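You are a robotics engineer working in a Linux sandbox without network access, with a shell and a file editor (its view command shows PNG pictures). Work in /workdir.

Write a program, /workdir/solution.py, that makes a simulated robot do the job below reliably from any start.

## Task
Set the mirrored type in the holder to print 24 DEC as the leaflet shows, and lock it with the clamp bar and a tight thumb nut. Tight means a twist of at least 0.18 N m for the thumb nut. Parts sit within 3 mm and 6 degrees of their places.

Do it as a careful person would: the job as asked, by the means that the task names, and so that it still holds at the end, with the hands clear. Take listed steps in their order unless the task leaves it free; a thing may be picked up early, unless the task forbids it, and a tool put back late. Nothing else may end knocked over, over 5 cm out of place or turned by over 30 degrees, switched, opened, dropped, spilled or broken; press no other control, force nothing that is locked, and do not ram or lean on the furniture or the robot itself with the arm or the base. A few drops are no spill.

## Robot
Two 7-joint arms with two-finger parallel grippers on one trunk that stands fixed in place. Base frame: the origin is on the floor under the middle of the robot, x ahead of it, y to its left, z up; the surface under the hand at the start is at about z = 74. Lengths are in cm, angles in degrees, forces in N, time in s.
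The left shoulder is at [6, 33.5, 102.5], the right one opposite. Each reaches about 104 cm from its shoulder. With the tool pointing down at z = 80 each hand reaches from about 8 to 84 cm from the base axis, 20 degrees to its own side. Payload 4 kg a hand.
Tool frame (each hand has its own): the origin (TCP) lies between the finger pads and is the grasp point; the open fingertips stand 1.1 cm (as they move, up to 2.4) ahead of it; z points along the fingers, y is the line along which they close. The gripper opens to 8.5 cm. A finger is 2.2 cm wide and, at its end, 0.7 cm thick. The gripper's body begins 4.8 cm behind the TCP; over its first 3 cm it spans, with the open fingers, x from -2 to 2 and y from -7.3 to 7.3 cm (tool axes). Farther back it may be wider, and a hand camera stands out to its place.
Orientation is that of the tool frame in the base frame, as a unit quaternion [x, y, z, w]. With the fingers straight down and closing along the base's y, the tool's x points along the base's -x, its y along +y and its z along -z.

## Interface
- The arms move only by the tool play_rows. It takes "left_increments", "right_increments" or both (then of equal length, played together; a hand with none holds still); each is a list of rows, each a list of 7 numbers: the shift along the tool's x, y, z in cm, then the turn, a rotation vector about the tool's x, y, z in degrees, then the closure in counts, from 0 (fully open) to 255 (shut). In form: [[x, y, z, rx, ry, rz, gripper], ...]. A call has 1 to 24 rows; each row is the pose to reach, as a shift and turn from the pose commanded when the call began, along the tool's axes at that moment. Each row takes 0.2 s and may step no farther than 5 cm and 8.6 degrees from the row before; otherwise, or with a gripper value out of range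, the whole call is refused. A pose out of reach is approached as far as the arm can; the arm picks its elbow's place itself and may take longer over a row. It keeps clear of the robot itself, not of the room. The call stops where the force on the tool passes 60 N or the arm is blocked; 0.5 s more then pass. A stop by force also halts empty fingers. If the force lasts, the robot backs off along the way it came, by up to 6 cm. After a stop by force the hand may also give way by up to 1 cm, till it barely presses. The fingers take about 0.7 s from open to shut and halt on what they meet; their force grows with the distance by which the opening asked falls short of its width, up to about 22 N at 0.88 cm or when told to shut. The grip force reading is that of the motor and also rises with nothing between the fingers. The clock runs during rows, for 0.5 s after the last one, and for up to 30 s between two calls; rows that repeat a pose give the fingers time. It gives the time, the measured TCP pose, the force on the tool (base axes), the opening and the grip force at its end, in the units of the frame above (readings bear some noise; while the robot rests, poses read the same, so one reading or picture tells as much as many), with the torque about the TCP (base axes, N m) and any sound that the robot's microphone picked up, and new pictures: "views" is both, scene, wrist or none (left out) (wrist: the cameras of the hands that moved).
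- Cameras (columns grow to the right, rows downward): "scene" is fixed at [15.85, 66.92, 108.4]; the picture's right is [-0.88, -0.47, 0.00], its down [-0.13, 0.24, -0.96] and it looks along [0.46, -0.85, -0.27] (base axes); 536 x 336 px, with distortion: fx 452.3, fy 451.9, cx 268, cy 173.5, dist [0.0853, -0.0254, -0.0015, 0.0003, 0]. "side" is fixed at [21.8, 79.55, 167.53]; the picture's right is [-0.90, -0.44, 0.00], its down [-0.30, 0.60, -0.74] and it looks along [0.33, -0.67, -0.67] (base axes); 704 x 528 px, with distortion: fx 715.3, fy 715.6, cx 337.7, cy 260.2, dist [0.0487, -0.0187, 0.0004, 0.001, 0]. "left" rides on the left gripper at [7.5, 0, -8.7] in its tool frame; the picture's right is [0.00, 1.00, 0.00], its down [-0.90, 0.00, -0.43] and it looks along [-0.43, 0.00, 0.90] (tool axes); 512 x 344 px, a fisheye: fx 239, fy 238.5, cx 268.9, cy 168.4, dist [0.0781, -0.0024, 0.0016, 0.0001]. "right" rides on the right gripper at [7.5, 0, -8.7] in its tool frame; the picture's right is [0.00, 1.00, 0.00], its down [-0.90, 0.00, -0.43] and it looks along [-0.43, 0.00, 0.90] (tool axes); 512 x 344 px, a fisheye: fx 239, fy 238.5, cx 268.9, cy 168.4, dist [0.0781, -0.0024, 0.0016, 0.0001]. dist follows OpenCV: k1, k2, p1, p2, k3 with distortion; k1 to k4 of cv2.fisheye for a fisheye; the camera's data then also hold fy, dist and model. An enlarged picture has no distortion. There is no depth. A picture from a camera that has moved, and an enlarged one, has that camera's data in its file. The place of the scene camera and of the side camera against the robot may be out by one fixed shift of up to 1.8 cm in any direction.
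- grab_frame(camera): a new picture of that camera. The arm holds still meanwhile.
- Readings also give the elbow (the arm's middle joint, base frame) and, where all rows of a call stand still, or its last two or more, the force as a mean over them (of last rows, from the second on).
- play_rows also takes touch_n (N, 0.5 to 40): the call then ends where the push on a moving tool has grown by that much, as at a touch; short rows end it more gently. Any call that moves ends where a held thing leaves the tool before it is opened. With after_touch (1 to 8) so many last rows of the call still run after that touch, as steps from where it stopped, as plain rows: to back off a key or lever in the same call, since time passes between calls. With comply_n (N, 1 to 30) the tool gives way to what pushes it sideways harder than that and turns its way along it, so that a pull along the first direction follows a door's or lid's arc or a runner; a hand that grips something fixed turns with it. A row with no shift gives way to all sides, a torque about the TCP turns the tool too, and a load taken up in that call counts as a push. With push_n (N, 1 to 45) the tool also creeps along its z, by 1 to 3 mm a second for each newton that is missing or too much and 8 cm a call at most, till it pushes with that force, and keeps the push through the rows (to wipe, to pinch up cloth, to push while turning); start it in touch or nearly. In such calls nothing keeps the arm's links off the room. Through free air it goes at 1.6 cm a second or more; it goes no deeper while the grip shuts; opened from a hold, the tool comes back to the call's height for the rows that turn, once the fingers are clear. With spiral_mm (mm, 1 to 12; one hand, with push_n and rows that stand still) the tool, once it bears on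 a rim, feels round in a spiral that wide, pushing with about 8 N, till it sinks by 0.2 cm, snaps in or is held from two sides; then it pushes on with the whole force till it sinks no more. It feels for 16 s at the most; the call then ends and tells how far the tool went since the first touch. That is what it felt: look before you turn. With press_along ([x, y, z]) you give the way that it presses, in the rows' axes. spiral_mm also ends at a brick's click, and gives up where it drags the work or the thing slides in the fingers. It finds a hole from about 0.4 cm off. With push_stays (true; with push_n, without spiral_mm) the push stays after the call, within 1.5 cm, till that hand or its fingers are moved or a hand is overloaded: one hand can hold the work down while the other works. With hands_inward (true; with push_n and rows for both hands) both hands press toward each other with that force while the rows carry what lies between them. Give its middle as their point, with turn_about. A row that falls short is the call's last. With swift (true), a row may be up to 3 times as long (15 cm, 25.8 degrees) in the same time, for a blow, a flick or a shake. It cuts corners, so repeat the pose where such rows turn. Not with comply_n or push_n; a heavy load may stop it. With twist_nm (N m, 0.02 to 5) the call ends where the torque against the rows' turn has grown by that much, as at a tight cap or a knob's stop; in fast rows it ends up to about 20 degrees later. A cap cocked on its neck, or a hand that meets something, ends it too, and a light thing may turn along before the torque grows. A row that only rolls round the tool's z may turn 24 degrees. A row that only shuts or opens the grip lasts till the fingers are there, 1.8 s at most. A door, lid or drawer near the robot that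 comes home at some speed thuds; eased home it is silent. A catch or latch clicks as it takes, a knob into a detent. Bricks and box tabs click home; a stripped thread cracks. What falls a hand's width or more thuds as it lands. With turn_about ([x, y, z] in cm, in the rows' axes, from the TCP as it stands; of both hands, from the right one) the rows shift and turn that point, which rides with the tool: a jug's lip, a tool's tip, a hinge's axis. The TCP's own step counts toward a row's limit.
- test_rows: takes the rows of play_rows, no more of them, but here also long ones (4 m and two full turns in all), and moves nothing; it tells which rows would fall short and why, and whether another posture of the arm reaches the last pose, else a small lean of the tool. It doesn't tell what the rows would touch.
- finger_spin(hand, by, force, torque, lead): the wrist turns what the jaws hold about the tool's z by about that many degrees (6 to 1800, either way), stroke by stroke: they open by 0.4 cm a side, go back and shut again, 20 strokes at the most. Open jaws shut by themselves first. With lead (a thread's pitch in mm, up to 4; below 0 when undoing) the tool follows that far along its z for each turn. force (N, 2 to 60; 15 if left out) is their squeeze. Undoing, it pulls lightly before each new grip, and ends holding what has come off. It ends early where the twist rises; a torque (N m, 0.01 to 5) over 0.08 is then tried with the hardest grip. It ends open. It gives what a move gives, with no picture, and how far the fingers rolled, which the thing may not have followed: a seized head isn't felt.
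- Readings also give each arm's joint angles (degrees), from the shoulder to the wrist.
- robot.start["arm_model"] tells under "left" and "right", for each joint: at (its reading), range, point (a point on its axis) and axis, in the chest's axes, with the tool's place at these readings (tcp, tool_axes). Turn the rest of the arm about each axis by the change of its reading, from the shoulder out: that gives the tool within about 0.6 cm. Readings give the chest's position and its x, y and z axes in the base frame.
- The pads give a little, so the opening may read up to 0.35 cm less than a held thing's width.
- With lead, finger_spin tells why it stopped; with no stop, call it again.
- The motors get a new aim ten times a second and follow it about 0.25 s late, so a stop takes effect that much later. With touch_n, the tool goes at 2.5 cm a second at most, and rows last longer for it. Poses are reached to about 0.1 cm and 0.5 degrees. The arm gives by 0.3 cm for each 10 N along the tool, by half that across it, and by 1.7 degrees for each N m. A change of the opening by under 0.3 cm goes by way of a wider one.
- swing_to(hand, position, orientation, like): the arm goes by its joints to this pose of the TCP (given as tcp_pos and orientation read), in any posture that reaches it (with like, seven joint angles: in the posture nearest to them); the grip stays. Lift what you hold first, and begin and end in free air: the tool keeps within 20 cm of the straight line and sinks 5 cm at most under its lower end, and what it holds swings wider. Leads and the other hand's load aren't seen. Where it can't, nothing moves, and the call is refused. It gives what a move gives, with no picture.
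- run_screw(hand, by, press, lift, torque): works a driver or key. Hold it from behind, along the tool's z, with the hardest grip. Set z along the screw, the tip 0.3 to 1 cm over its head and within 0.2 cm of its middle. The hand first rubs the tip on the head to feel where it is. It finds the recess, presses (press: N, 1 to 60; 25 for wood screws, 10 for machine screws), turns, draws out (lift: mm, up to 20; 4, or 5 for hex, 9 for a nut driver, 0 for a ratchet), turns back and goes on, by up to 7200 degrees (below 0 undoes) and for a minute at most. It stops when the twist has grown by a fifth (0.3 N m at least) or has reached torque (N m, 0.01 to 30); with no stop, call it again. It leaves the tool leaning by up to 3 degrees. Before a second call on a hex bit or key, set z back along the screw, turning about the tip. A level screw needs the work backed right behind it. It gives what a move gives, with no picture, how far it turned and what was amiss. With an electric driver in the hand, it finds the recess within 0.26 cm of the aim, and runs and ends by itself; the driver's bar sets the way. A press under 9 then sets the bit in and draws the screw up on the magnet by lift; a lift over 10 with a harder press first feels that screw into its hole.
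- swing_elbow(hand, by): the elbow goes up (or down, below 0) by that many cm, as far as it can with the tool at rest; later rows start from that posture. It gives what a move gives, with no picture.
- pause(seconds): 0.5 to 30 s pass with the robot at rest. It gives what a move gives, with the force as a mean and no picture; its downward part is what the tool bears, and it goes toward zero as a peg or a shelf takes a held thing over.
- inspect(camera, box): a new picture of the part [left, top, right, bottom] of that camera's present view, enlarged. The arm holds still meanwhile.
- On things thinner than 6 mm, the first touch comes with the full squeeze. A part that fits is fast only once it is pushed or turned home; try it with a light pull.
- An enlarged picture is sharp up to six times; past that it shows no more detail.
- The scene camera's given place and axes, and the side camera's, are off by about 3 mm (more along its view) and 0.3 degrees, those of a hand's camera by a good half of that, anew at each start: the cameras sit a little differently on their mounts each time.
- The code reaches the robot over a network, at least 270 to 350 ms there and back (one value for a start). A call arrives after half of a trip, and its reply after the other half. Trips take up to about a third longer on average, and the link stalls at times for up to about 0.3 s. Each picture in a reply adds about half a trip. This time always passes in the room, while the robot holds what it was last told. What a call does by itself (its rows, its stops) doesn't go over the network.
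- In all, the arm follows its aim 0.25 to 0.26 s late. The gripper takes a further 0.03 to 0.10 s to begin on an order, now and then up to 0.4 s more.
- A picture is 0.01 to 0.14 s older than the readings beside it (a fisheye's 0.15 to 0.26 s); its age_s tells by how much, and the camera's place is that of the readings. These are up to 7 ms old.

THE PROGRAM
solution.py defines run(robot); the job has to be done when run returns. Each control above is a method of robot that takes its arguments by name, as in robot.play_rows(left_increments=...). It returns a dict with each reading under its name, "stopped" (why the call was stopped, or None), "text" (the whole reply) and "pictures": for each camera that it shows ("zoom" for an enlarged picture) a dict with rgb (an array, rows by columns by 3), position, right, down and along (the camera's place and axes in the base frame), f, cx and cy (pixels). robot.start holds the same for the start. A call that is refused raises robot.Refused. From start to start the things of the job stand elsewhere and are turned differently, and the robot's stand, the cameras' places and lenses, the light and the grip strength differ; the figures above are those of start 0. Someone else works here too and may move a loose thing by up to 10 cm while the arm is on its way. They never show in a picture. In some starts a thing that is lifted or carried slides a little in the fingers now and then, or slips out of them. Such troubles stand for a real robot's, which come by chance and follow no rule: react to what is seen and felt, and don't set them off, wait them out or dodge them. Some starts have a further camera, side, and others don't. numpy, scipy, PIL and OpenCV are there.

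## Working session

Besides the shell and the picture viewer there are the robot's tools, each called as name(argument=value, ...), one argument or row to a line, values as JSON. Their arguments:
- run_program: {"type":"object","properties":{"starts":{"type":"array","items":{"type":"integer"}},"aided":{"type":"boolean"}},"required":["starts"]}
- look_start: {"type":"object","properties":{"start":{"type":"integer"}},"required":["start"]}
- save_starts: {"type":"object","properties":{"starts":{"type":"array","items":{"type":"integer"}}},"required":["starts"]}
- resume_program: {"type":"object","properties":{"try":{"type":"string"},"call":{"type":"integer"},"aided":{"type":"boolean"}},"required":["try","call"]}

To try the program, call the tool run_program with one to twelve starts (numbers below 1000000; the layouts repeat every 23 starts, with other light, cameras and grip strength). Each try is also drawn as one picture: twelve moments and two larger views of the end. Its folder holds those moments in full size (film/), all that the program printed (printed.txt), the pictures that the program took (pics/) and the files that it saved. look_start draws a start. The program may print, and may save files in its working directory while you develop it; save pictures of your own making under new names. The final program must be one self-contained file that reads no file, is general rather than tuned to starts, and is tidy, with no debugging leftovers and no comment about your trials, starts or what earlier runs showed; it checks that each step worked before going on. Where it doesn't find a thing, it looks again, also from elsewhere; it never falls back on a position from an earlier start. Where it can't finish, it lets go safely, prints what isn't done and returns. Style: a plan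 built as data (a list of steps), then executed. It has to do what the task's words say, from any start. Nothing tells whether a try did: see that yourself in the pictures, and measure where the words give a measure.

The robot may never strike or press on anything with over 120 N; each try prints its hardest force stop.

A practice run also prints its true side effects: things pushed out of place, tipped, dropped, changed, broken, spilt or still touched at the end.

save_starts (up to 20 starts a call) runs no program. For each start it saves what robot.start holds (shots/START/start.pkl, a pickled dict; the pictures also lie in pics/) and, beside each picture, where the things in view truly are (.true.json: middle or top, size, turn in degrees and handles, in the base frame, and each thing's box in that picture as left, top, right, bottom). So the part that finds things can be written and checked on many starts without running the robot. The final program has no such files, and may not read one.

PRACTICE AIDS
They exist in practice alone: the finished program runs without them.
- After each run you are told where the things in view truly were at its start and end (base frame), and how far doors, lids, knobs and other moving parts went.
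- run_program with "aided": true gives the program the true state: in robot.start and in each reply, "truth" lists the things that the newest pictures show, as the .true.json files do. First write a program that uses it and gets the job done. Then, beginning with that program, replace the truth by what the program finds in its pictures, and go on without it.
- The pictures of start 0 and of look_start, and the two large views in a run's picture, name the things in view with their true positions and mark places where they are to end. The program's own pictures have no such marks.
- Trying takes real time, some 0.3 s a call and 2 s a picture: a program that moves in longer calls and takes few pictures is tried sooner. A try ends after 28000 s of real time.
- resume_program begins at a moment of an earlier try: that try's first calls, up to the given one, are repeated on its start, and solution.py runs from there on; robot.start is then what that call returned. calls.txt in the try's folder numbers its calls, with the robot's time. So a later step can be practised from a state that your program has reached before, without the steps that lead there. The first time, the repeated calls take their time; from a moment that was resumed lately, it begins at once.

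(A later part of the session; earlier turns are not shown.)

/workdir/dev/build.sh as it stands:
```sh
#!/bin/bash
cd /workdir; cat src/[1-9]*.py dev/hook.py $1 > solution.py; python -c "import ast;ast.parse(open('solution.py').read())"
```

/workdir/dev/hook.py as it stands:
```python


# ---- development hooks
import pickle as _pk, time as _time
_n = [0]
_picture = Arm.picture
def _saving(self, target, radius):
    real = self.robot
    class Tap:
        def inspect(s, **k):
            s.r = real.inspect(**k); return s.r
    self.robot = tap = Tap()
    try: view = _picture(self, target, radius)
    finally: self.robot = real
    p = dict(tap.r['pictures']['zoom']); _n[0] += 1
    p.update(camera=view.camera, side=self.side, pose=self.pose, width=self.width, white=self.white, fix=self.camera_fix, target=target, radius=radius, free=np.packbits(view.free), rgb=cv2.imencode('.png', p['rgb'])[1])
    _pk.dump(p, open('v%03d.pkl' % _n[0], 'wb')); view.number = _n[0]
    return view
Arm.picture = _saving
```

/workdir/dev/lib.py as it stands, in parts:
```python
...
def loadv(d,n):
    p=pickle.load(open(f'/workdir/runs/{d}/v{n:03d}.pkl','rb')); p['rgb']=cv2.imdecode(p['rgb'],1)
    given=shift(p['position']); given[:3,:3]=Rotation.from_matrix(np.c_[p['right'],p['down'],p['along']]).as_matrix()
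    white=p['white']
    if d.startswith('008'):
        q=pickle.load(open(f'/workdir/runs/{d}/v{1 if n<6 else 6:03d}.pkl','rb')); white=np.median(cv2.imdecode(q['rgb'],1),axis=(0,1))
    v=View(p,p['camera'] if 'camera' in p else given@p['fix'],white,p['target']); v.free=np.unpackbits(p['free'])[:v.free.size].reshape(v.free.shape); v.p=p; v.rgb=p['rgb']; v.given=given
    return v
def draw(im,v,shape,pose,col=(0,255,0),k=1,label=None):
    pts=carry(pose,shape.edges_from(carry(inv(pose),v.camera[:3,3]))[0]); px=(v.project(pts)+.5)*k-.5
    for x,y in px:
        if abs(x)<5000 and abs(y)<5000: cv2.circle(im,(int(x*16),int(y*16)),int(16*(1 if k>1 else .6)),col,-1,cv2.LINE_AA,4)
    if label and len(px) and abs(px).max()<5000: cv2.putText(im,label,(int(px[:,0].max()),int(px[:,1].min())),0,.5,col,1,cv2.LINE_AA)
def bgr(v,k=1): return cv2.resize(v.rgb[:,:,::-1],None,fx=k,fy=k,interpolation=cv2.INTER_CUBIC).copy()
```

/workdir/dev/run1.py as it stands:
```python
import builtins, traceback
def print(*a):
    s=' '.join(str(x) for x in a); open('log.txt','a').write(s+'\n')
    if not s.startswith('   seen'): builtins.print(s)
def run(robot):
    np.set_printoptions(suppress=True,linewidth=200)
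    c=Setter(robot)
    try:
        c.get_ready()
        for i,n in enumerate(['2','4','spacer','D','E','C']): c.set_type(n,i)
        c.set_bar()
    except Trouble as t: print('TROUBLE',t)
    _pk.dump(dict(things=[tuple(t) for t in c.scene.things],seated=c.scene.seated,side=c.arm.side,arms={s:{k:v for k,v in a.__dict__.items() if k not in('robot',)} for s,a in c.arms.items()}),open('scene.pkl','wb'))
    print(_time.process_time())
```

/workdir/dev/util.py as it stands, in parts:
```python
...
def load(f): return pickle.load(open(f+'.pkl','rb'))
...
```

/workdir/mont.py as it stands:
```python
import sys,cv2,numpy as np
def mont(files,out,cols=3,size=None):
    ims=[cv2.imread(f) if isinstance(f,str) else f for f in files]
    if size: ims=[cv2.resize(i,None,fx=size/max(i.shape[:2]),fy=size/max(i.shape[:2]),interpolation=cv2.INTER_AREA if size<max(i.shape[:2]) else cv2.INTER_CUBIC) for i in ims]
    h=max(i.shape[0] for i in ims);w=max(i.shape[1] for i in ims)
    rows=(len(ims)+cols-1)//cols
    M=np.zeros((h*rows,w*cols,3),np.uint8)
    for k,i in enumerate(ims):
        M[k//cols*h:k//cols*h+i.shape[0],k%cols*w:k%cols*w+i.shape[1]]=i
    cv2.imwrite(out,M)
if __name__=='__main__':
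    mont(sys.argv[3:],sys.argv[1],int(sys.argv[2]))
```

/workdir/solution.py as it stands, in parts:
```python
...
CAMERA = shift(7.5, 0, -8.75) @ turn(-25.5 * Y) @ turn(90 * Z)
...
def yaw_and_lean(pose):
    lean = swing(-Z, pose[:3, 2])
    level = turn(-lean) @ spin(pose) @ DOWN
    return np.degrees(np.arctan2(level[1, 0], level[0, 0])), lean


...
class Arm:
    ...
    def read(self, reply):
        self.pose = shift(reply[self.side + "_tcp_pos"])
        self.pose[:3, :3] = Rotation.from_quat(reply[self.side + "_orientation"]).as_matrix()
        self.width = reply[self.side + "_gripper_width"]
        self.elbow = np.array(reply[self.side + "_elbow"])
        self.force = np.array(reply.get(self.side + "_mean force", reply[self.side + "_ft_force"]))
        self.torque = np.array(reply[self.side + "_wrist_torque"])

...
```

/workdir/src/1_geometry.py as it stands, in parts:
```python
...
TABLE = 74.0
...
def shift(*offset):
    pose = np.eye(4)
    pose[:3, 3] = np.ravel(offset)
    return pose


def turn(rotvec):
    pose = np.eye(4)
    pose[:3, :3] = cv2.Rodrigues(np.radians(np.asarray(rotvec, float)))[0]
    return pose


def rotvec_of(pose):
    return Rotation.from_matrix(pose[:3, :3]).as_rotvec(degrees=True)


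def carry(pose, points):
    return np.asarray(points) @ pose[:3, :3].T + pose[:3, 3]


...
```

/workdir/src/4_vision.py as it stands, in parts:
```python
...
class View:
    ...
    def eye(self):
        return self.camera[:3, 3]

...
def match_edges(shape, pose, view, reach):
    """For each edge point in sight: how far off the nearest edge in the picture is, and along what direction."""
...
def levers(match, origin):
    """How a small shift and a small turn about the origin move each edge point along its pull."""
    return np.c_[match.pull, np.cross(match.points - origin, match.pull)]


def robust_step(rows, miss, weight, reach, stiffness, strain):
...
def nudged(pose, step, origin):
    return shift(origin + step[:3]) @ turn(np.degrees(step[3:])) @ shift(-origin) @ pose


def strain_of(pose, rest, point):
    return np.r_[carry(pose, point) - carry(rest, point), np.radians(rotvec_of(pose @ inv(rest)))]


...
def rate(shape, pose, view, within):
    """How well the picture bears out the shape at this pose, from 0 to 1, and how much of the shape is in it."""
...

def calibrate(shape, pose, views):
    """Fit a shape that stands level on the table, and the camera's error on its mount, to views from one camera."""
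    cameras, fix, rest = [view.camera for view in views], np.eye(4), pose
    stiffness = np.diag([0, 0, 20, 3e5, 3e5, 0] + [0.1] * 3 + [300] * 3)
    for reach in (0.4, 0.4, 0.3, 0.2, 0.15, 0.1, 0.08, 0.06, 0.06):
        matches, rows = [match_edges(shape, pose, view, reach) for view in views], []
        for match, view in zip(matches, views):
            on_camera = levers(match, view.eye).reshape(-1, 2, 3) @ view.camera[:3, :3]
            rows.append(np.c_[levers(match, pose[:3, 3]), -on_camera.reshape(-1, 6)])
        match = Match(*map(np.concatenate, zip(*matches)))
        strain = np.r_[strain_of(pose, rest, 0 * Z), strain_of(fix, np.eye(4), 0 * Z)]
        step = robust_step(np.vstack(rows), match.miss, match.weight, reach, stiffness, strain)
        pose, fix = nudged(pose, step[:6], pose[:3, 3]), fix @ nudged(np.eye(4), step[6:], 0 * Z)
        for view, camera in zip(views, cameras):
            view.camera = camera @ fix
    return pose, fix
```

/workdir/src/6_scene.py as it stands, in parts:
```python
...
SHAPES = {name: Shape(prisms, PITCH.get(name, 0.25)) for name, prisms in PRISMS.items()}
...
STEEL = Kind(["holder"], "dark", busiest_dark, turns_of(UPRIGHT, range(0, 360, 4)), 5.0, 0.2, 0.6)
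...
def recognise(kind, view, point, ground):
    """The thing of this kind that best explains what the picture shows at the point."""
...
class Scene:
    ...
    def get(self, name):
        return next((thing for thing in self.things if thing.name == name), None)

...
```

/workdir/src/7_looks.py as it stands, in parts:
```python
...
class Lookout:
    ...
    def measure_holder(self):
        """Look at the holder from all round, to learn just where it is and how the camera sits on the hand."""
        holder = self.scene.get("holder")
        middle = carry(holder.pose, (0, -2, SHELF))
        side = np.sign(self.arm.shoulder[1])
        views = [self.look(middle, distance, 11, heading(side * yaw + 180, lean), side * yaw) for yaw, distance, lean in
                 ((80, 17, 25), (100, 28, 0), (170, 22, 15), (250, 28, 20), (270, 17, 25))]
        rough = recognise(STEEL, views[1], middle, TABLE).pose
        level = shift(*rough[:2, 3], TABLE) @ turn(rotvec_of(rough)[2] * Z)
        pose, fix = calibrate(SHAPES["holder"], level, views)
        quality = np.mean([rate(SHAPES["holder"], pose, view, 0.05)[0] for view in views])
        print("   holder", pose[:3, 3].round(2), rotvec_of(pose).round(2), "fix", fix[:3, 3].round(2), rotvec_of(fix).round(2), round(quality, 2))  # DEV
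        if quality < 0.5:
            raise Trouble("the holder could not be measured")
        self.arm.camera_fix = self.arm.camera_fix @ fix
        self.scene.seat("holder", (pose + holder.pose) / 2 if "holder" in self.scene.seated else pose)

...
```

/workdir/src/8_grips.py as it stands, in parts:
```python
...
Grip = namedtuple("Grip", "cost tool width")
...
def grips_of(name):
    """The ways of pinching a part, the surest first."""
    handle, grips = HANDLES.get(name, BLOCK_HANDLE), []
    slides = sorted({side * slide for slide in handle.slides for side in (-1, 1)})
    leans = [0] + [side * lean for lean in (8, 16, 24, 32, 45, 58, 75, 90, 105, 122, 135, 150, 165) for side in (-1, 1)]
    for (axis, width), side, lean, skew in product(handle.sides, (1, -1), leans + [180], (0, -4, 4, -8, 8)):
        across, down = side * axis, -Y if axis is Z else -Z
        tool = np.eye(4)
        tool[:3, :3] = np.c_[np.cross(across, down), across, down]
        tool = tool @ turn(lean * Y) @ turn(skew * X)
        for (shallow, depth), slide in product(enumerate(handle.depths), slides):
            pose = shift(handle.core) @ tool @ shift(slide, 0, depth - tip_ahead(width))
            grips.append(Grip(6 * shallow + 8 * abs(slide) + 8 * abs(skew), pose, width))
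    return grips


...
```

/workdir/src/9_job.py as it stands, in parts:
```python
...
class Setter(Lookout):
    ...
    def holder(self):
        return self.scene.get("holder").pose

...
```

```bash
cd /workdir; cat dev/lib.py dev/sheet.py dev/t6.py dev/t10.py; cat shots/2/pics/*scene.true.json 2>/dev/null | head -80; ls shots/2 shots/2/pics runs
```

```text
import sys,glob,pickle,json,time,cv2,numpy as np
sys.path.insert(0,'/workdir')
from mont import mont
exec(''.join(open(f).read() for f in sorted(glob.glob('/workdir/src/[1-9]*.py'))))
NAMES={'letter %s block'%c:c.upper() for c in 'acden'}
NAMES.update({'figure two block':'2','figure four block':'4','figure five block':'5','figure six block':'6','blank spacer':'spacer','clamp bar':'bar','thumb nut':'nut'})
def truth(s):
    T={}
    for f in glob.glob(f'/workdir/shots/{s}/pics/*.true.json'):
        for o in json.load(open(f))['things']: T[NAMES.get(o['name'],o['name'])]=o
    return T
def true_pose(n,o):
    c={'spacer':(0,.3,1.2),'bar':(0,0,.54),'nut':(0,0,1.35)}.get(n,(0,.3,1.5))
    return shift(o['centre'])@turn(o['yaw']*Z)@shift(-np.array(c))
def loadv(d,n):
    p=pickle.load(open(f'/workdir/runs/{d}/v{n:03d}.pkl','rb')); p['rgb']=cv2.imdecode(p['rgb'],1)
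    given=shift(p['position']); given[:3,:3]=Rotation.from_matrix(np.c_[p['right'],p['down'],p['along']]).as_matrix()
    white=p['white']
    if d.startswith('008'):
        q=pickle.load(open(f'/workdir/runs/{d}/v{1 if n<6 else 6:03d}.pkl','rb')); white=np.median(cv2.imdecode(q['rgb'],1),axis=(0,1))
    v=View(p,p['camera'] if 'camera' in p else given@p['fix'],white,p['target']); v.free=np.unpackbits(p['free'])[:v.free.size].reshape(v.free.shape); v.p=p; v.rgb=p['rgb']; v.given=given
    return v
def draw(im,v,shape,pose,col=(0,255,0),k=1,label=None):
    pts=carry(pose,shape.edges_from(carry(inv(pose),v.camera[:3,3]))[0]); px=(v.project(pts)+.5)*k-.5
    for x,y in px:
        if abs(x)<5000 and abs(y)<5000: cv2.circle(im,(int(x*16),int(y*16)),int(16*(1 if k>1 else .6)),col,-1,cv2.LINE_AA,4)
    if label and len(px) and abs(px).max()<5000: cv2.putText(im,label,(int(px[:,0].max()),int(px[:,1].min())),0,.5,col,1,cv2.LINE_AA)
def bgr(v,k=1): return cv2.resize(v.rgb[:,:,::-1],None,fx=k,fy=k,interpolation=cv2.INTER_CUBIC).copy()
import sys,glob,pickle,cv2,numpy as np
sys.path.insert(0,'/workdir')
from mont import mont
d=sys.argv[1]; nums=sys.argv[2].split(',') if len(sys.argv)>2 and sys.argv[2]!='all' else None
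fs=sorted(glob.glob(d+'/v*.pkl'))
if nums: fs=[d+'/v%03d.pkl'%int(n) for n in nums]
ims=[]
for f in fs:
    p=pickle.load(open(f,'rb')); im=cv2.imdecode(p['rgb'],1)[:,:,::-1].copy()
    cv2.putText(im,f[-7:-4]+p['side'][0],(4,16),0,0.6,(0,255,0),2); ims.append(im)
mont(ims,'tmp/a.png',int(sys.argv[3]) if len(sys.argv)>3 else 5,int(sys.argv[4]) if len(sys.argv)>4 else 380)
from lib import *
d=sys.argv[1]; ims=[]
K=dict(r=RED,g=GREY,b=BRASS,e=BEIGE,h=STEEL,n=NAVY,p=PAPER)
for a in sys.argv[2:]:
    n,kind=int(a[:-1]),K[a[-1]]
    v=loadv(d,n); im=bgr(v)
    pt=min(kind.clues(v),key=lambda c:norm(c-v.target),default=v.target)
    b=recognise(kind,v,pt,TABLE+.3*(kind.cell<.1))
    print(n,b.name,middle_of(b).round(2),round(b.quality,2),round(b.share,2),'scale',round(v.scale))
    draw(im,v,SHAPES[b.name],b.pose,label='%s %.2f'%(b.name,b.quality)); cv2.putText(im,str(n),(4,16),0,.6,(0,255,0),2); ims.append(im)
mont(ims,'../tmp/a.png',4,480)
from lib import *
np.set_printoptions(suppress=True,linewidth=200)
class R: pass
for s in (2,4):
    r=R(); r.start=pickle.load(open(f'../shots/{s}/start.pkl','rb')); c=Setter(r)
    c.scene.things=[Thing(*t) for t in pickle.load(open(f'../runs/010_start{s}/scene.pkl','rb'))]; c.scene.seated={'holder'}
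    if s==4: c.scene.put('spacer',shift(71.5,-22,75.6)@turn(-89*Z)@turn(-20*Y)@shift(0,-.3,-1.2))
    H=c.holder
    for i,n in enumerate(['2','4','spacer','D','E','C','bar','nut']):
        P=[H@shift(END_WALL-1.1-2.2*i,ROW_Y,FLOOR)] if i<6 else [H@shift(0,0,SHELF+BAR_DROP)] if i==6 else [H@shift(0,0,SHELF+1.08)@turn(a*Z) for a in range(0,360,30)]
        for k in range(3):
            t=time.time(); m=c.planner.move_for(n,P,'left'); g=c.grasp_of(n,m)
            print(s,n,m.side,m.final,m.grip.tool[:3,3].round(2),'lean in part',round(angle(m.grip.tool[:3,2],-Z)),'world',round(angle(g[:3,2],-Z)),round(angle((m.goal@m.grip.tool)[:3,2],-Z)),m.grip.width,m.grip.cost,m.opening,m.goal[:3,3].round(1),'%.1fs'%(time.time()-t))
            if m.final: c.scene.seat(n,m.goal@shift(0,0,-BAR_DROP*(i==6))); break
            c.scene.put(n,m.goal)
{"time_s": 0.0, "things": [{"name": "letter c block", "centre": [54.9, 14.5, 75.5], "size": [2.2, 3.0, 3.0], "yaw": 91.0, "tilt": 0, "foot_top_z": [74.0, 77.0], "box": [236, 258, 258, 283]}, {"name": "letter d block", "centre": [77.7, 27.0, 75.5], "size": [2.2, 3.0, 3.0], "yaw": 27.0, "tilt": 0, "foot_top_z": [74.0, 77.0], "box": [83, 252, 105, 277]}, {"name": "letter e block", "centre": [52.9, 7.1, 75.5], "size": [2.2, 3.0, 3.0], "yaw": -157.0, "tilt": 0, "foot_top_z": [74.0, 77.0], "box": [274, 244, 288, 267]}, {"name": "figure two block", "centre": [62.1, -25.1, 76.1], "size": [2.2, 3.0, 3.0], "yaw": -157.0, "tilt": 0, "foot_top_z": [74.6, 77.6], "box": [314, 176, 325, 192]}, {"name": "blank spacer", "centre": [62.2, -3.0, 75.4], "size": [2.2, 3.0, 2.4], "yaw": -42.0, "tilt": 9, "foot_top_z": [74.0, 76.9], "box": [260, 212, 278, 228]}, {"name": "figure four block", "centre": [75.4, -20.9, 75.5], "size": [2.2, 3.0, 3.0], "yaw": -178.0, "tilt":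 0, "foot_top_z": [74.0, 77.0], "box": [257, 173, 270, 188]}, {"name": "clamp bar", "centre": [76.7, 8.4, 74.5], "size": [13.2, 3.8, 1.1], "yaw": 102.0, "tilt": 0, "foot_top_z": [74.0, 75.1], "box": [149, 211, 202, 247]}, {"name": "thumb nut", "centre": [75.0, -13.3, 75.3], "size": [2.8, 2.8, 2.7], "yaw": 160.0, "tilt": 0, "foot_top_z": [74.0, 76.7], "box": [242, 183, 253, 197]}, {"name": "letter a block", "centre": [60.3, 26.5, 76.1], "size": [2.2, 3.0, 3.0], "yaw": -88.0, "tilt": 0, "foot_top_z": [74.6, 77.6], "box": [158, 281, 183, 309]}, {"name": "letter n block", "centre": [60.3, 38.5, 76.1], "size": [2.2, 3.0, 3.0], "yaw": -87.0, "tilt": 0, "foot_top_z": [74.6, 77.6], "box": [87, 326, 117, 348]}, {"name": "figure five block", "centre": [60.3, -11.5, 76.1], "size": [2.2, 3.0, 3.0], "yaw": -87.0, "tilt": 0, "foot_top_z": [74.6, 77.6], "box": [289, 197, 306, 215]}, {"name": "figure six block", "centre": [66.9, -20.5, 76.1], "size": [2.2, 3.0, 3.0], "yaw": -85.0, "tilt": 0, "foot_top_z": [74.6, 77.6], "box": [285, 178, 300, 194]}]}runs:
002_start1
003_start0
004_start0
005_start0
006_start0
007_start0
008_start1
008_start11
008_start2
008_start4
008_start6
008_start8
009_start4
010_start2
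010_start4
010_start8

shots/2:
pics
start.pkl

shots/2/pics:
000_left.json
000_left.png
000_left.true.json
000_right.json
000_right.png
000_right.true.json
000_scene.json
000_scene.png
000_scene.true.json
000_side.json
000_side.png
000_side.true.json
```

run_program(
  starts=[6],
)

```text
start 6: the program ran to its end; ended at 148 s after 90 calls; force stops 0; side effects: none; picture: runs/011_start6/film.png
truly, at the start (base frame, cm): letter c block middle [63.8, -8.0, 75.5], turned -71.0 degrees; letter d block middle [78.5, 21.9, 75.5], turned -85.0 degrees; letter e block middle [73.5, 1.1, 75.5], turned -75.0 degrees; figure two block middle [52.2, -6.5, 75.5], turned 35.0 degrees; blank spacer middle [73.8, -18.0, 75.2], turned 83.0 degrees; figure four block middle [52.2, -36.8, 75.5], turned -115.0 degrees; clamp bar middle [72.7, 13.7, 74.5], turned -95.0 degrees; thumb nut middle [46.7, 0.8, 75.3], turned 92.0 degrees; figure five block middle [55.3, -16.5, 76.1], turned -87.0 degrees; figure six block middle [61.9, -25.5, 76.1], turned -85.0 degrees; letter a block middle [55.3, 21.5, 76.1], turned -88.0 degrees; letter n block middle [55.3, 33.5, 76.1], turned -87.0 degrees
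truly, at the end (base frame, cm): letter c block middle [63.8, -8.0, 75.5], turned -71.0 degrees; letter d block middle [78.5, 21.9, 75.5], turned -85.0 degrees; letter e block middle [73.5, 1.1, 75.5], turned -75.0 degrees; figure two block middle [58.8, -3.1, 77.1], turned -90.0 degrees; blank spacer middle [73.8, -18.0, 75.2], turned 83.0 degrees; figure four block middle [52.2, -36.8, 75.5], turned -115.0 degrees; clamp bar middle [72.7, 13.7, 74.5], turned -95.0 degrees; thumb nut middle [46.7, 0.8, 75.3], turned 92.0 degrees; figure five block middle [55.3, -16.5, 76.1], turned -87.0 degrees; figure six block middle [61.9, -25.5, 76.1], turned -85.0 degrees; letter a block middle [55.3, 21.5, 76.1], turned -88.0 degrees; letter n block middle [55.3, 33.5, 76.1], turned -87.0 degrees; leaflet middle [87.1, -5.2, 87.3], turned -91.0 degrees
   holder [61.72  2.48 74.  ] [ -0.    -0.   -90.02] fix [-0.04 -0.12  0.07] [ 0.09  0.04 -0.1 ] 0.77
   holder [61.44  2.21 74.  ] [ -0.    -0.   -90.32] fix [-0.1  -0.02  0.08] [-0.06  0.25  0.41] 0.52
   measure 2 41 [51.77 -6.4  75.42] moved [-0.43  0.1  -0.08] [ 0. -0. -0.] q 0.77 1.0
   pick 2 right final tool [0.   0.   3.69] lean 0 cost 0 open 4.4 yaw -145 [54. 46.  5.]
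   shut 2.42 arm error [-0.16  0.03 -0.03] [-0.09  0.13  0.  ]
   in hand 43 [ 0.06 -0.    0.02] [-0.  -0.8  0. ] q 0.2 0.89 w 2.42
   in hand 44 [ 0.01  0.   -0.03] [-0.   0.6  0. ] q 0.17 0.88 w 2.42
   feed [ 5.26 -3.25  4.9 ] left [-0.04 -0.03  0.02] F [ 0.2 -0.4  0.1] None
   feed [ 5.26 -3.25  2.9 ] left [-0.06  0.02 -0.03] F [ 0.1 -0.3 -0.6] None
   feed [ 5.26 -3.25  1.3 ] left [-0.09  0.14  0.25] F [-2.1  3.3  3.1] None
   feed [ 5.82 -3.25  1.35] left [-0.64  0.15  0.2 ] F [0.2 1.6 1.7] stopped in row 3 (right hand):
   measure 2 45 [59.06 -2.82 76.95] moved [ 0.32  0.02 -0.1 ] [-1. -1. -0.] q 0.64 0.94
   seat 2 [-0.45  0.44 -0.15] [-0.4 -0.  -0. ]
TROUBLE 2 is not in its place
18.052921282
```

```bash
cd /workdir/dev; cat ../runs/011_start6/log.txt | head -60; cat ../runs/011_start6/calls.txt | head -100 | cut -c1-150; python - <<'E'
from lib import *
np.set_printoptions(suppress=True,linewidth=200,precision=3)
for n in range(1,47):
    v=loadv('011_start6',n); p=v.p
    print(n,p['side'],v.given[:3,3],(v.given-p['pose']@CAMERA)[:3,3], round(yaw_and_lean(p['pose'])[0]))
E
```

```text
   seen 2 leaflet [84.6 -5.1 87.7] [ 49. -49. -80.] 0.32 0.97
   seen 3 leaflet [84.6 -5.2 87.5] [ 49. -49. -81.] 0.28 0.97
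   seen 4 leaflet [84.6  6.1 87.7] [ 49. -50. -81.] 0.21 0.96
   seen 5 holder [59.9  2.5 76.4] 0.9 1.0
   holder [61.72  2.48 74.  ] [ -0.    -0.   -90.02] fix [-0.04 -0.12  0.07] [ 0.09  0.04 -0.1 ] 0.77
   seen 11 mat [58.  27.4 74.2] 0.72 0.22
   seen 12 nut [46.7  0.8 75.4] 0.8 1.0
   seen 13 E [73.5  1.1 75.5] 0.82 1.0
   seen 14 C [63.8 -8.  75.5] 0.8 1.0
   seen 15 bar [72.7 13.7 74.5] 0.85 1.0
   seen 16 unread block [52.2 -6.5 75.4] 0.76 0.92
   seen 17 unread block [ 55.1 -17.1  75.8] 0.39 1.0
   seen 18 mat [58.  27.5 74.1] 0.87 1.0
   seen 19 N [55.3 33.5 76.1] 0.82 1.0
   seen 20 D [78.5 22.  75.5] 0.8 1.0
   seen 21 unread block [55.4 21.5 76. ] 0.73 0.93
   seen 23 A [55.3 21.5 76.1] 0.82 1.0
   seen 25 2 [52.2 -6.5 75.5] 0.82 1.0
   holder [61.44  2.21 74.  ] [ -0.    -0.   -90.32] fix [-0.1  -0.02  0.08] [-0.06  0.25  0.41] 0.52
   seen 32 mat [ 58.2 -22.2  74.2] 0.86 0.47
   seen 33 5 [ 55.3 -16.3  75.5] 0.77 1.0
   seen 34 spacer [ 74.  -17.8  75.2] 0.85 0.93
   seen 35 mat [ 58.3 -22.3  74.2] 0.88 0.95
   seen 36 4 [ 52.4 -36.5  75.5] 0.82 1.0
   seen 37 6 [ 62.2 -25.2  76.1] 0.87 1.0
   seen 38 unread block [ 83.4 -25.4  75.6] 0.39 1.0
   measure 2 41 [51.77 -6.4  75.42] moved [-0.43  0.1  -0.08] [ 0. -0. -0.] q 0.77 1.0
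   pick 2 right final tool [0.   0.   3.69] lean 0 cost 0 open 4.4 yaw -145 [54. 46.  5.]
   shut 2.42 arm error [-0.16  0.03 -0.03] [-0.09  0.13  0.  ]
   in hand 43 [ 0.06 -0.    0.02] [-0.  -0.8  0. ] q 0.2 0.89 w 2.42
   in hand 44 [ 0.01  0.   -0.03] [-0.   0.6  0. ] q 0.17 0.88 w 2.42
   feed [ 5.26 -3.25  4.9 ] left [-0.04 -0.03  0.02] F [ 0.2 -0.4  0.1] None
   feed [ 5.26 -3.25  2.9 ] left [-0.06  0.02 -0.03] F [ 0.1 -0.3 -0.6] None
   feed [ 5.26 -3.25  1.3 ] left [-0.09  0.14  0.25] F [-2.1  3.3  3.1] None
   feed [ 5.82 -3.25  1.35] left [-0.64  0.15  0.2 ] F [0.2 1.6 1.7] stopped in row 3 (right hand):
   measure 2 45 [59.06 -2.82 76.95] moved [ 0.32  0.02 -0.1 ] [-1. -1. -0.] q 0.64 0.94
   seat 2 [-0.45  0.44 -0.15] [-0.4 -0.  -0. ]
TROUBLE 2 is not in its place
18.052921282
1 3.5 s play_rows
2 6.0 s play_rows
3 6.3 s inspect
4 9.5 s play_rows
5 9.8 s inspect
6 12.1 s play_rows
7 12.4 s inspect
8 14.9 s play_rows
9 15.2 s inspect
10 17.9 s play_rows
11 18.1 s inspect
12 20.9 s play_rows
13 21.2 s inspect
14 23.6 s play_rows
15 24.0 s inspect
16 27.3 s play_rows
17 27.6 s inspect
18 31.4 s play_rows
19 31.7 s inspect
20 34.0 s play_rows
21 34.3 s inspect
22 37.1 s play_rows
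23 37.4 s inspect
24 38.0 s inspect
25 38.7 s inspect
26 39.5 s inspect
27 40.4 s inspect
28 41.0 s inspect
29 41.6 s inspect
30 45.8 s play_rows
31 46.1 s inspect
32 46.7 s inspect
33 47.4 s inspect
34 48.1 s inspect
35 51.6 s play_rows
36 52.0 s inspect
37 52.4 s inspect
38 56.4 s play_rows
39 56.7 s inspect
40 57.2 s inspect
41 63.2 s play_rows
42 65.0 s play_rows
43 67.5 s play_rows
44 67.8 s inspect
45 71.1 s play_rows
46 71.4 s inspect
47 73.9 s play_rows
48 74.3 s inspect
49 77.6 s play_rows
50 78.0 s inspect
51 81.7 s play_rows
52 82.0 s inspect
53 84.3 s play_rows
54 84.6 s inspect
55 87.5 s play_rows
56 87.8 s inspect
57 88.3 s inspect
58 89.8 s inspect
59 93.1 s play_rows
60 93.4 s inspect
61 94.0 s inspect
62 94.7 s inspect
63 95.5 s inspect
64 99.1 s play_rows
65 99.4 s inspect
66 103.2 s play_rows
67 103.5 s inspect
68 109.3 s play_rows
69 109.6 s inspect
70 111.6 s play_rows
71 111.9 s inspect
72 114.2 s play_rows
73 115.7 s play_rows
74 118.5 s play_rows
75 120.3 s play_rows
76 120.6 s inspect
77 124.2 s play_rows
78 128.6 s play_rows
79 128.9 s inspect
80 130.6 s play_rows
81 132.8 s play_rows
82 135.8 s play_rows
83 137.3 s play_rows
84 138.7 s play_rows
85 141.1 s play_rows
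86 142.9 s play_rows
87 144.9 s play_rows
88 145.2 s inspect
89 147.2 s play_rows
90 147.5 s inspect
1 left [ 50.04  14.94 103.81] [-0.087  0.031  0.061] 20
2 left [ 49.34   9.09 111.2 ] [-0.081  0.008  0.049] 40
3 left [ 54.73   5.6  115.06] [-0.061  0.003  0.048] 40
4 left [ 50.05  11.7  112.22] [-0.05  -0.006  0.042] 60
5 left [ 61.86   1.95 106.05] [-0.05  -0.007  0.048] 60
6 left [58.53 -4.43 92.44] [-0.049 -0.006  0.052] 80
7 left [ 59.55   2.48 104.73] [-0.048 -0.012  0.047] 100
8 left [64.17  1.73 98.13] [-0.045 -0.012  0.044] 170
9 left [ 61.68   8.07 104.09] [-0.046 -0.011  0.047] -110
10 left [59.91  9.48 92.18] [-0.048 -0.006  0.047] -90
11 left [ 66.11  10.11 103.94] [-0.05  -0.006  0.045] -90
12 left [ 66.11  10.11 103.95] [-0.05  -0.006  0.045] -90
13 left [ 66.11  10.11 103.94] [-0.05  -0.006  0.045] -90
14 left [ 66.11  10.11 103.94] [-0.05  -0.006  0.045] -90
15 left [ 66.11  10.11 103.94] [-0.05  -0.006  0.045] -90
16 left [ 66.11  10.11 103.94] [-0.05  -0.006  0.045] -90
17 left [ 66.11  10.11 103.94] [-0.05  -0.006  0.045] -90
18 left [ 67.92  37.97 103.91] [-0.048 -0.009  0.046] -90
19 left [ 67.92  37.96 103.92] [-0.048 -0.01   0.047] -90
20 left [ 67.92  37.96 103.92] [-0.048 -0.01   0.047] -90
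21 left [ 67.92  37.96 103.92] [-0.048 -0.01   0.047] -90
22 left [ 47.88  40.01 104.02] [-0.044 -0.008  0.048] -90
23 left [ 47.9   40.01 104.02] [-0.043 -0.008  0.048] -90
24 left [ 47.92  12.05 104.13] [-0.043 -0.004  0.047] -90
25 left [ 47.91  12.06 104.14] [-0.044 -0.004  0.047] -90
26 right [ 50.03 -15.14 104.  ] [ 0.046 -0.07   0.02 ] -90
27 right [58.56  9.34 92.11] [ 0.076 -0.079  0.024] -80
28 right [ 59.74   2.46 104.66] [ 0.078 -0.062 -0.001] -100
29 right [64.31  3.29 98.03] [ 0.084 -0.056 -0.007] -170
30 right [ 61.72  -2.94 103.99] [ 0.085 -0.06  -0.001] 110
31 right [59.91 -4.32 92.13] [ 0.086 -0.059  0.002] 90
32 right [ 66.11  -9.92 104.13] [ 0.083 -0.058  0.008] 90
33 right [ 66.11  -9.92 104.1 ] [ 0.083 -0.058  0.004] 90
34 right [ 66.11  -9.92 104.1 ] [ 0.083 -0.058  0.004] 90
35 right [ 67.8  -36.09 103.95] [ 0.083 -0.047  0.009] 90
36 right [ 67.81 -36.08 103.94] [ 0.084 -0.046  0.008] 90
37 right [ 67.81 -36.08 103.93] [ 0.084 -0.046  0.007] 90
38 right [ 67.8  -36.08 103.93] [ 0.083 -0.046  0.007] 90
39 right [ 47.9  -38.21 104.1 ] [ 0.085 -0.045  0.004] 90
40 right [ 47.94 -12.1  103.96] [ 0.085 -0.047  0.005] 90
41 right [52.16 -6.52 94.36] [ 0.086 -0.048  0.008] -145
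42 right [58.64 -2.61 91.  ] [ 0.087 -0.052  0.012] -145
43 right [58.11 -2.35 86.27] [ 0.088 -0.052  0.011] -145
44 right [ 58.34 -10.11  92.53] [ 0.089 -0.054  0.012] 90
45 right [58.89 -2.92 95.92] [ 0.087 -0.054  0.011] 90
46 right [ 58.52 -10.24  91.11] [ 0.086 -0.054  0.01 ] 90
```

```bash
cd /workdir/dev; cat > t11.py <<'E'
from lib import *
np.set_printoptions(suppress=True,linewidth=200,precision=3)
d=sys.argv[1]; a=int(sys.argv[2])
views=[loadv(d,n) for n in range(a,a+5)]
mid=views[1].target
rough=recognise(STEEL,views[1],mid,TABLE); print(rough)
rough=rough.pose
level = shift(*rough[:2, 3], TABLE) @ turn(rotvec_of(rough)[2] * Z)
pose,fix=calibrate(SHAPES['holder'],level,views)
print(pose[:3,3],rotvec_of(pose),fix[:3,3],rotvec_of(fix),[rate(SHAPES['holder'],pose,v,.05)[0] for v in views])
ims=[]
for v in views:
    im=bgr(v,2); draw(im,v,SHAPES['holder'],pose,k=2); ims.append(im)
mont(ims,'../tmp/a.png',3,660)
E
python t11.py 011_start6 27
```

```text
Thing(name='holder', pose=array([[-0.001,  1.   ,  0.001, 61.328],
       [-1.   , -0.001,  0.001,  2.28 ],
       [ 0.001, -0.001,  1.   , 74.031],
       [ 0.   ,  0.   ,  0.   ,  1.   ]]), quality=np.float64(0.9349587035566167), share=np.float64(1.0))
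[61.438  2.206 74.   ] [ -0.     -0.    -90.323] [-0.102 -0.024  0.083] [-0.062  0.253  0.41 ] [np.float64(0.8102662110643316), np.float64(0.8111955492671759), np.float64(0.6057268590529481), np.float64(0.1543072429269582), np.float64(0.21269487597145262)]
```

View /workdir/tmp/a.png

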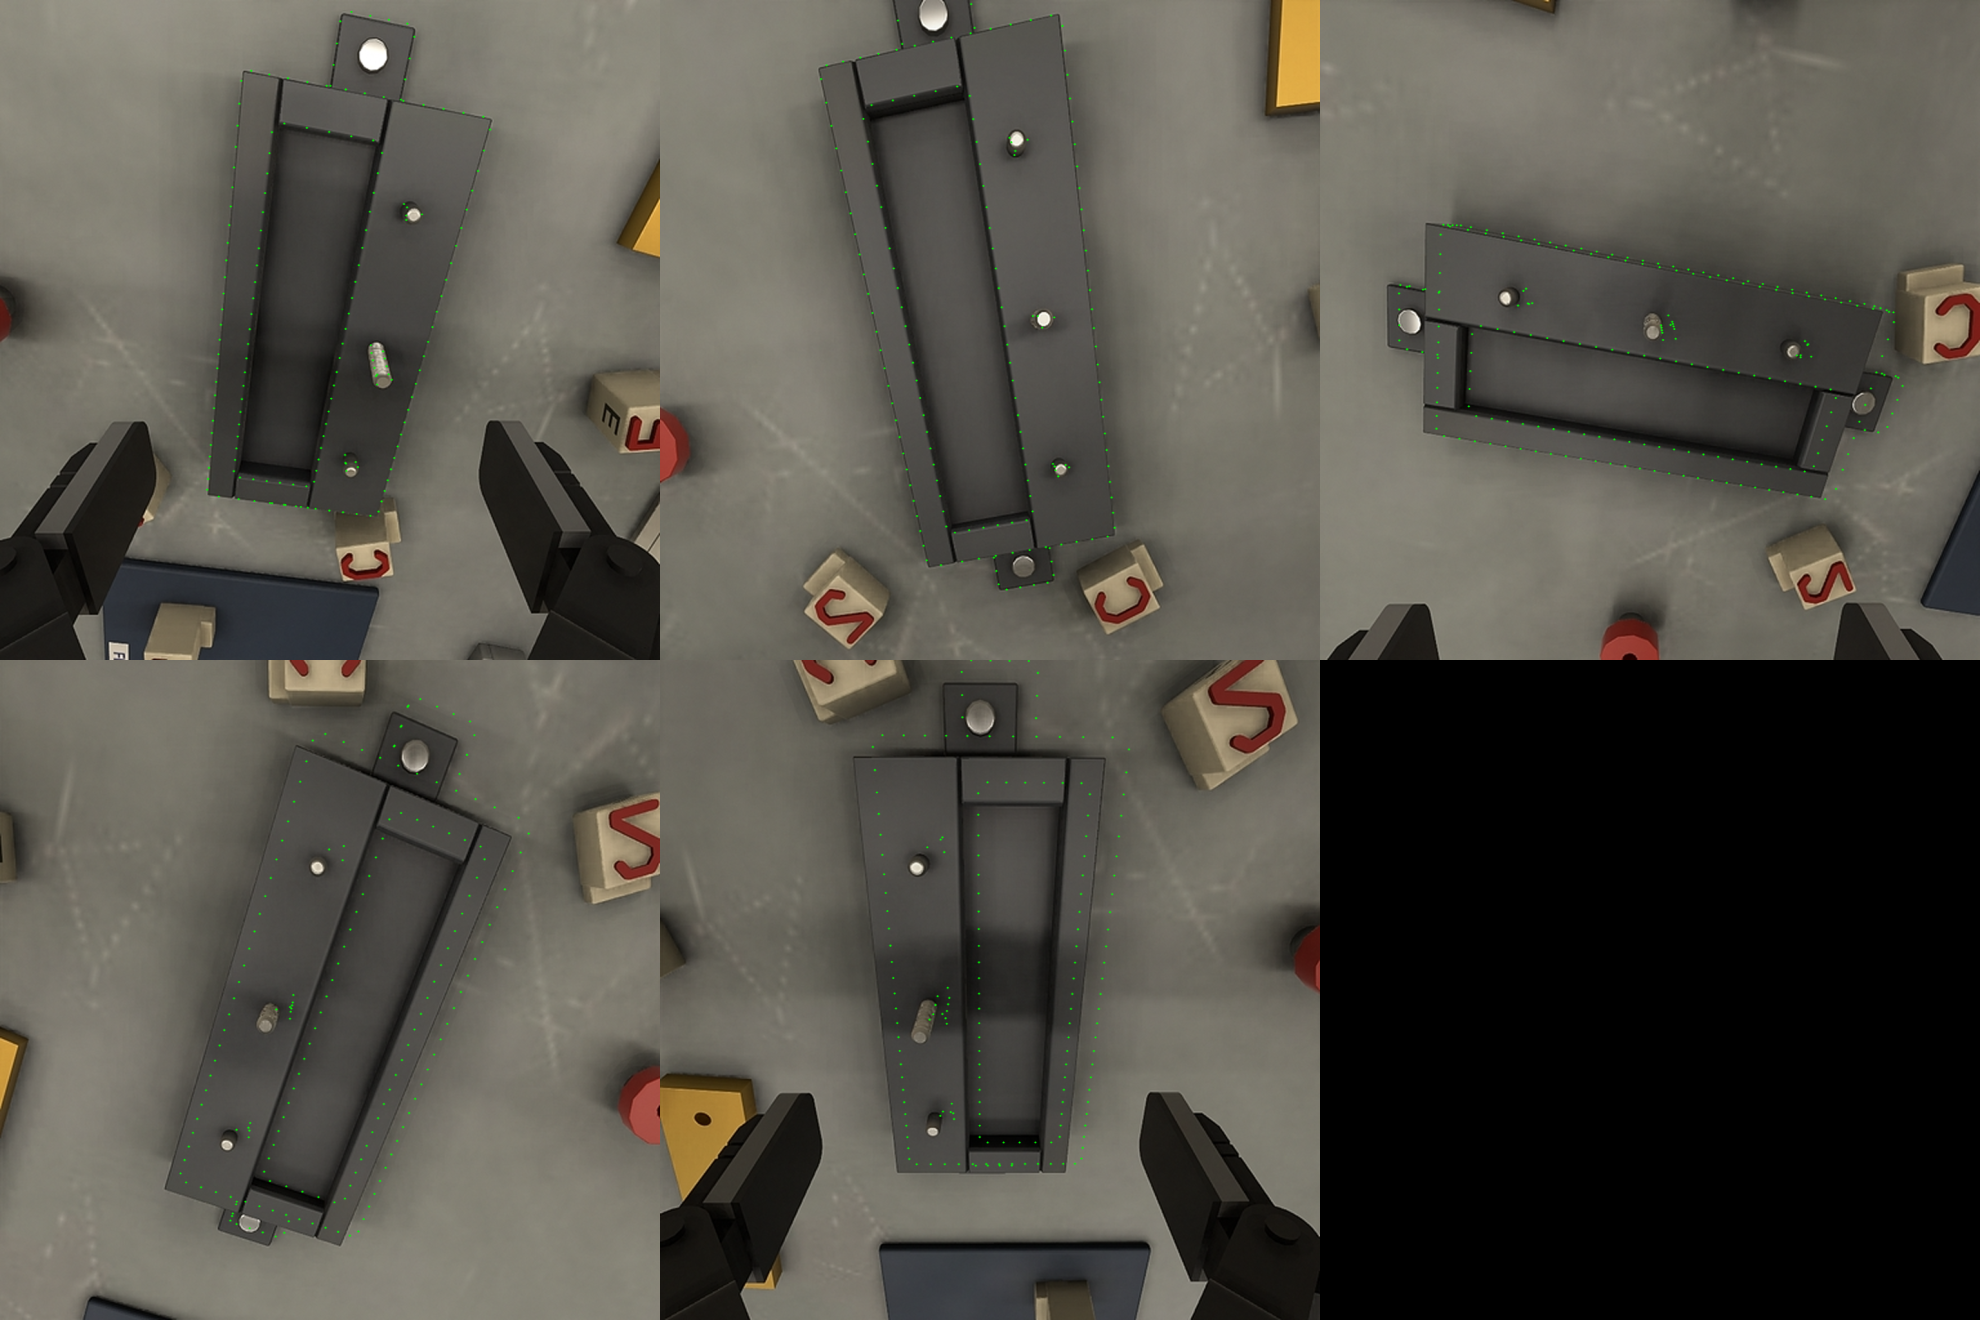

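```bash
cd /workdir; python - <<'E'
import re
s=open('src/4_vision.py').read()
i=s.index('def calibrate')
s=s[:i]+'''def calibrate(shape, sightings, views):
    """Fit a shape that stands level on the table, and the camera's error on its mount, to views from one camera.

    The sightings are the poses at which each view alone puts the shape.
    """
    rough = np.median(sightings, 0)
    pose = rest = shift(*rough[:2, 3], TABLE) @ turn(rotvec_of(rough)[2] * Z)
    cameras, fix = [view.camera for view in views], np.eye(4)
    stiffness = np.diag([0, 0, 20, 3e5, 3e5, 0] + [0.1] * 3 + [300] * 3)
    for reach, trust in ((0.15, 1.0), (0.3, 0.3), (0.2, 0.2), (0.15, 0.15), (0.1, 0.1), (0.08, 0.08), *[(0.06, 0.06)] * 2):
        rows, misses, weights = [], [], []
        for sighting, view in zip(sightings, views):
            match = match_edges(shape, sighting, view, reach)
            on_camera = levers(match, view.eye).reshape(-1, 2, 3) @ view.camera[:3, :3]
            apart = match.points - carry(pose @ inv(sighting), match.points)
            rows.append(np.c_[levers(match, pose[:3, 3]), -on_camera.reshape(-1, 6)])
            misses.append(match.miss + (apart * match.pull).sum(1))
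            weights.append(match.weight)
        strain = np.r_[strain_of(pose, rest, 0 * Z), strain_of(fix, np.eye(4), 0 * Z)]
        step = robust_step(*map(np.concatenate, (rows, misses, weights)), trust, stiffness, strain)
        pose, fix = nudged(pose, step[:6], pose[:3, 3]), fix @ nudged(np.eye(4), step[6:], 0 * Z)
        sightings = [pose] * len(views)
        for view, camera in zip(views, cameras):
            view.camera = camera @ fix
    return pose, fix
'''
open('src/4_vision.py','w').write(s)
s=open('src/7_looks.py').read()
s=s.replace('''        rough = recognise(STEEL, views[1], middle, TABLE).pose
        level = shift(*rough[:2, 3], TABLE) @ turn(rotvec_of(rough)[2] * Z)
        pose, fix = calibrate(SHAPES["holder"], level, views)
        quality = np.mean([rate(SHAPES["holder"], pose, view, 0.05)[0] for view in views])
''','''        known = STEEL._replace(turns=holder.pose[None, :3, :3], spread=3.0, cell=0.12)
        sightings = [recognise(known, view, middle, TABLE).pose for view in views]
        pose, fix = calibrate(SHAPES["holder"], sightings, views)
        quality = sorted(rate(SHAPES["holder"], pose, view, 0.05)[0] for view in views)[1]
''')
open('src/7_looks.py','w').write(s)
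E
cd dev; cat > t11.py <<'E'
from lib import *
np.set_printoptions(suppress=True,linewidth=200,precision=3)
def cal(d,a,show=False):
    views=[loadv(d,n) for n in range(a,a+5)]
    mid=views[1].target
    t=time.time()
    known = STEEL._replace(turns=turn(-90.5*Z)[None, :3, :3], spread=3.0, cell=0.12)
    S=[recognise(known, view, mid, TABLE) for view in views]
    print([(s.pose[:3,3].round(2).tolist(),round(float(s.quality),2)) for s in S])
    pose,fix=calibrate(SHAPES['holder'],[s.pose for s in S],views)
    print(d,a,pose[:3,3],rotvec_of(pose),fix[:3,3],rotvec_of(fix),np.round([rate(SHAPES['holder'],pose,v,.05)[0] for v in views],2),round(time.time()-t,1))
    return pose,fix
if __name__=='__main__':
  for d in sorted(glob.glob('../runs/0[01]*')):
    d=d.split('/')[-1]
    if int(d[:3])<int(sys.argv[1]): continue
    last=-9
    for f in sorted(glob.glob(f'../runs/{d}/v*.pkl')):
        p=pickle.load(open(f,'rb')); n=int(f[-7:-4])
        if p.get('radius')==11 and n>last+4: last=n; cal(d,n)
E
python t11.py 9
```

```text
[([71.58, -7.67, 73.98], 0.8), ([71.64, -7.66, 74.01], 0.78), ([71.83, -7.68, 74.02], 0.78), ([71.94, -7.47, 73.99], 0.85), ([71.86, -7.66, 73.94], 0.77)]
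009_start4 4 [71.736 -7.52  74.   ] [ -0.      0.    -89.997] [-0.108  0.141  0.06 ] [ 0.053 -0.063 -0.053] [0.69 0.67 0.7  0.74 0.74] 0.4
[([66.73, 7.54, 74.17], 0.89), ([66.74, 7.59, 74.13], 0.89), ([66.69, 7.47, 74.13], 0.86), ([66.76, 7.39, 74.12], 0.84), ([66.83, 7.43, 74.13], 0.88)]
010_start2 4 [66.775  7.484 74.001] [  0.     -0.    -90.134] [-0.092 -0.039  0.156] [0.254 0.114 0.093] [0.85 0.83 0.78 0.8  0.84] 0.3
[([66.69, 7.56, 73.89], 0.84), ([66.77, 7.56, 73.96], 0.85), ([66.65, 7.45, 73.93], 0.78), ([66.56, 7.59, 73.92], 0.86), ([66.61, 7.63, 73.95], 0.88)]
010_start2 24 [66.633  7.573 74.001] [  0.    -0.   -90.01] [-0.004  0.019 -0.115] [-0.077 -0.145 -0.288] [0.78 0.78 0.7  0.79 0.81] 0.3
[([71.57, -7.64, 73.98], 0.8), ([71.63, -7.66, 73.99], 0.8), ([71.84, -7.69, 74.02], 0.78), ([71.94, -7.47, 73.99], 0.84), ([71.85, -7.4, 73.95], 0.84)]
010_start4 4 [71.735 -7.517 74.   ] [ -0.      0.    -90.063] [-0.1    0.168  0.039] [ 0.089 -0.101 -0.009] [0.72 0.7  0.69 0.75 0.74] 0.3
[([71.71, -7.4, 73.9], 0.86), ([71.8, -7.33, 73.97], 0.86), ([71.96, -7.4, 73.93], 0.8), ([72.03, -7.62, 73.96], 0.83), ([71.96, -7.65, 73.91], 0.89)]
010_start4 26 [71.847 -7.515 74.001] [  0.     -0.    -90.243] [ 0.12   0.103 -0.049] [-0.172 -0.032 -0.077] [0.79 0.79 0.7  0.73 0.84] 0.3
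[([61.72, 2.59, 74.09], 0.86), ([61.64, 2.59, 74.07], 0.86), ([61.61, 2.47, 74.1], 0.81), ([61.7, 2.34, 74.08], 0.82), ([61.76, 2.39, 74.1], 0.86)]
011_start6 6 [61.721  2.48  74.001] [ -0.     -0.    -90.022] [-0.042 -0.116  0.072] [ 0.094  0.036 -0.096] [0.81 0.79 0.72 0.75 0.79] 0.3
[([61.47, 2.22, 74.02], 0.89), ([61.34, 2.28, 74.04], 0.89), ([61.46, 2.78, 74.05], 0.85), ([61.96, 2.79, 74.04], 0.91), ([62.03, 2.72, 74.01], 0.92)]
011_start6 27 [61.732  2.464 74.   ] [  0.      0.    -90.074] [ 0.265 -0.226 -0.066] [-0.014  0.129  0.152] [0.83 0.79 0.78 0.81 0.86] 0.3
```

```bash
cd /workdir; python - <<'E'
s=open('src/8_grips.py').read()
s=s.replace("grips.append(Grip(6 * shallow + 8 * abs(slide) + 8 * abs(skew), pose, width))","grips.append(Grip(6 * shallow + 2 * handle.slides.index(abs(slide)) + 8 * abs(skew), pose, width))")
open('src/8_grips.py','w').write(s)
E
dev/build.sh dev/run1.py
```

```text
(no output)
```

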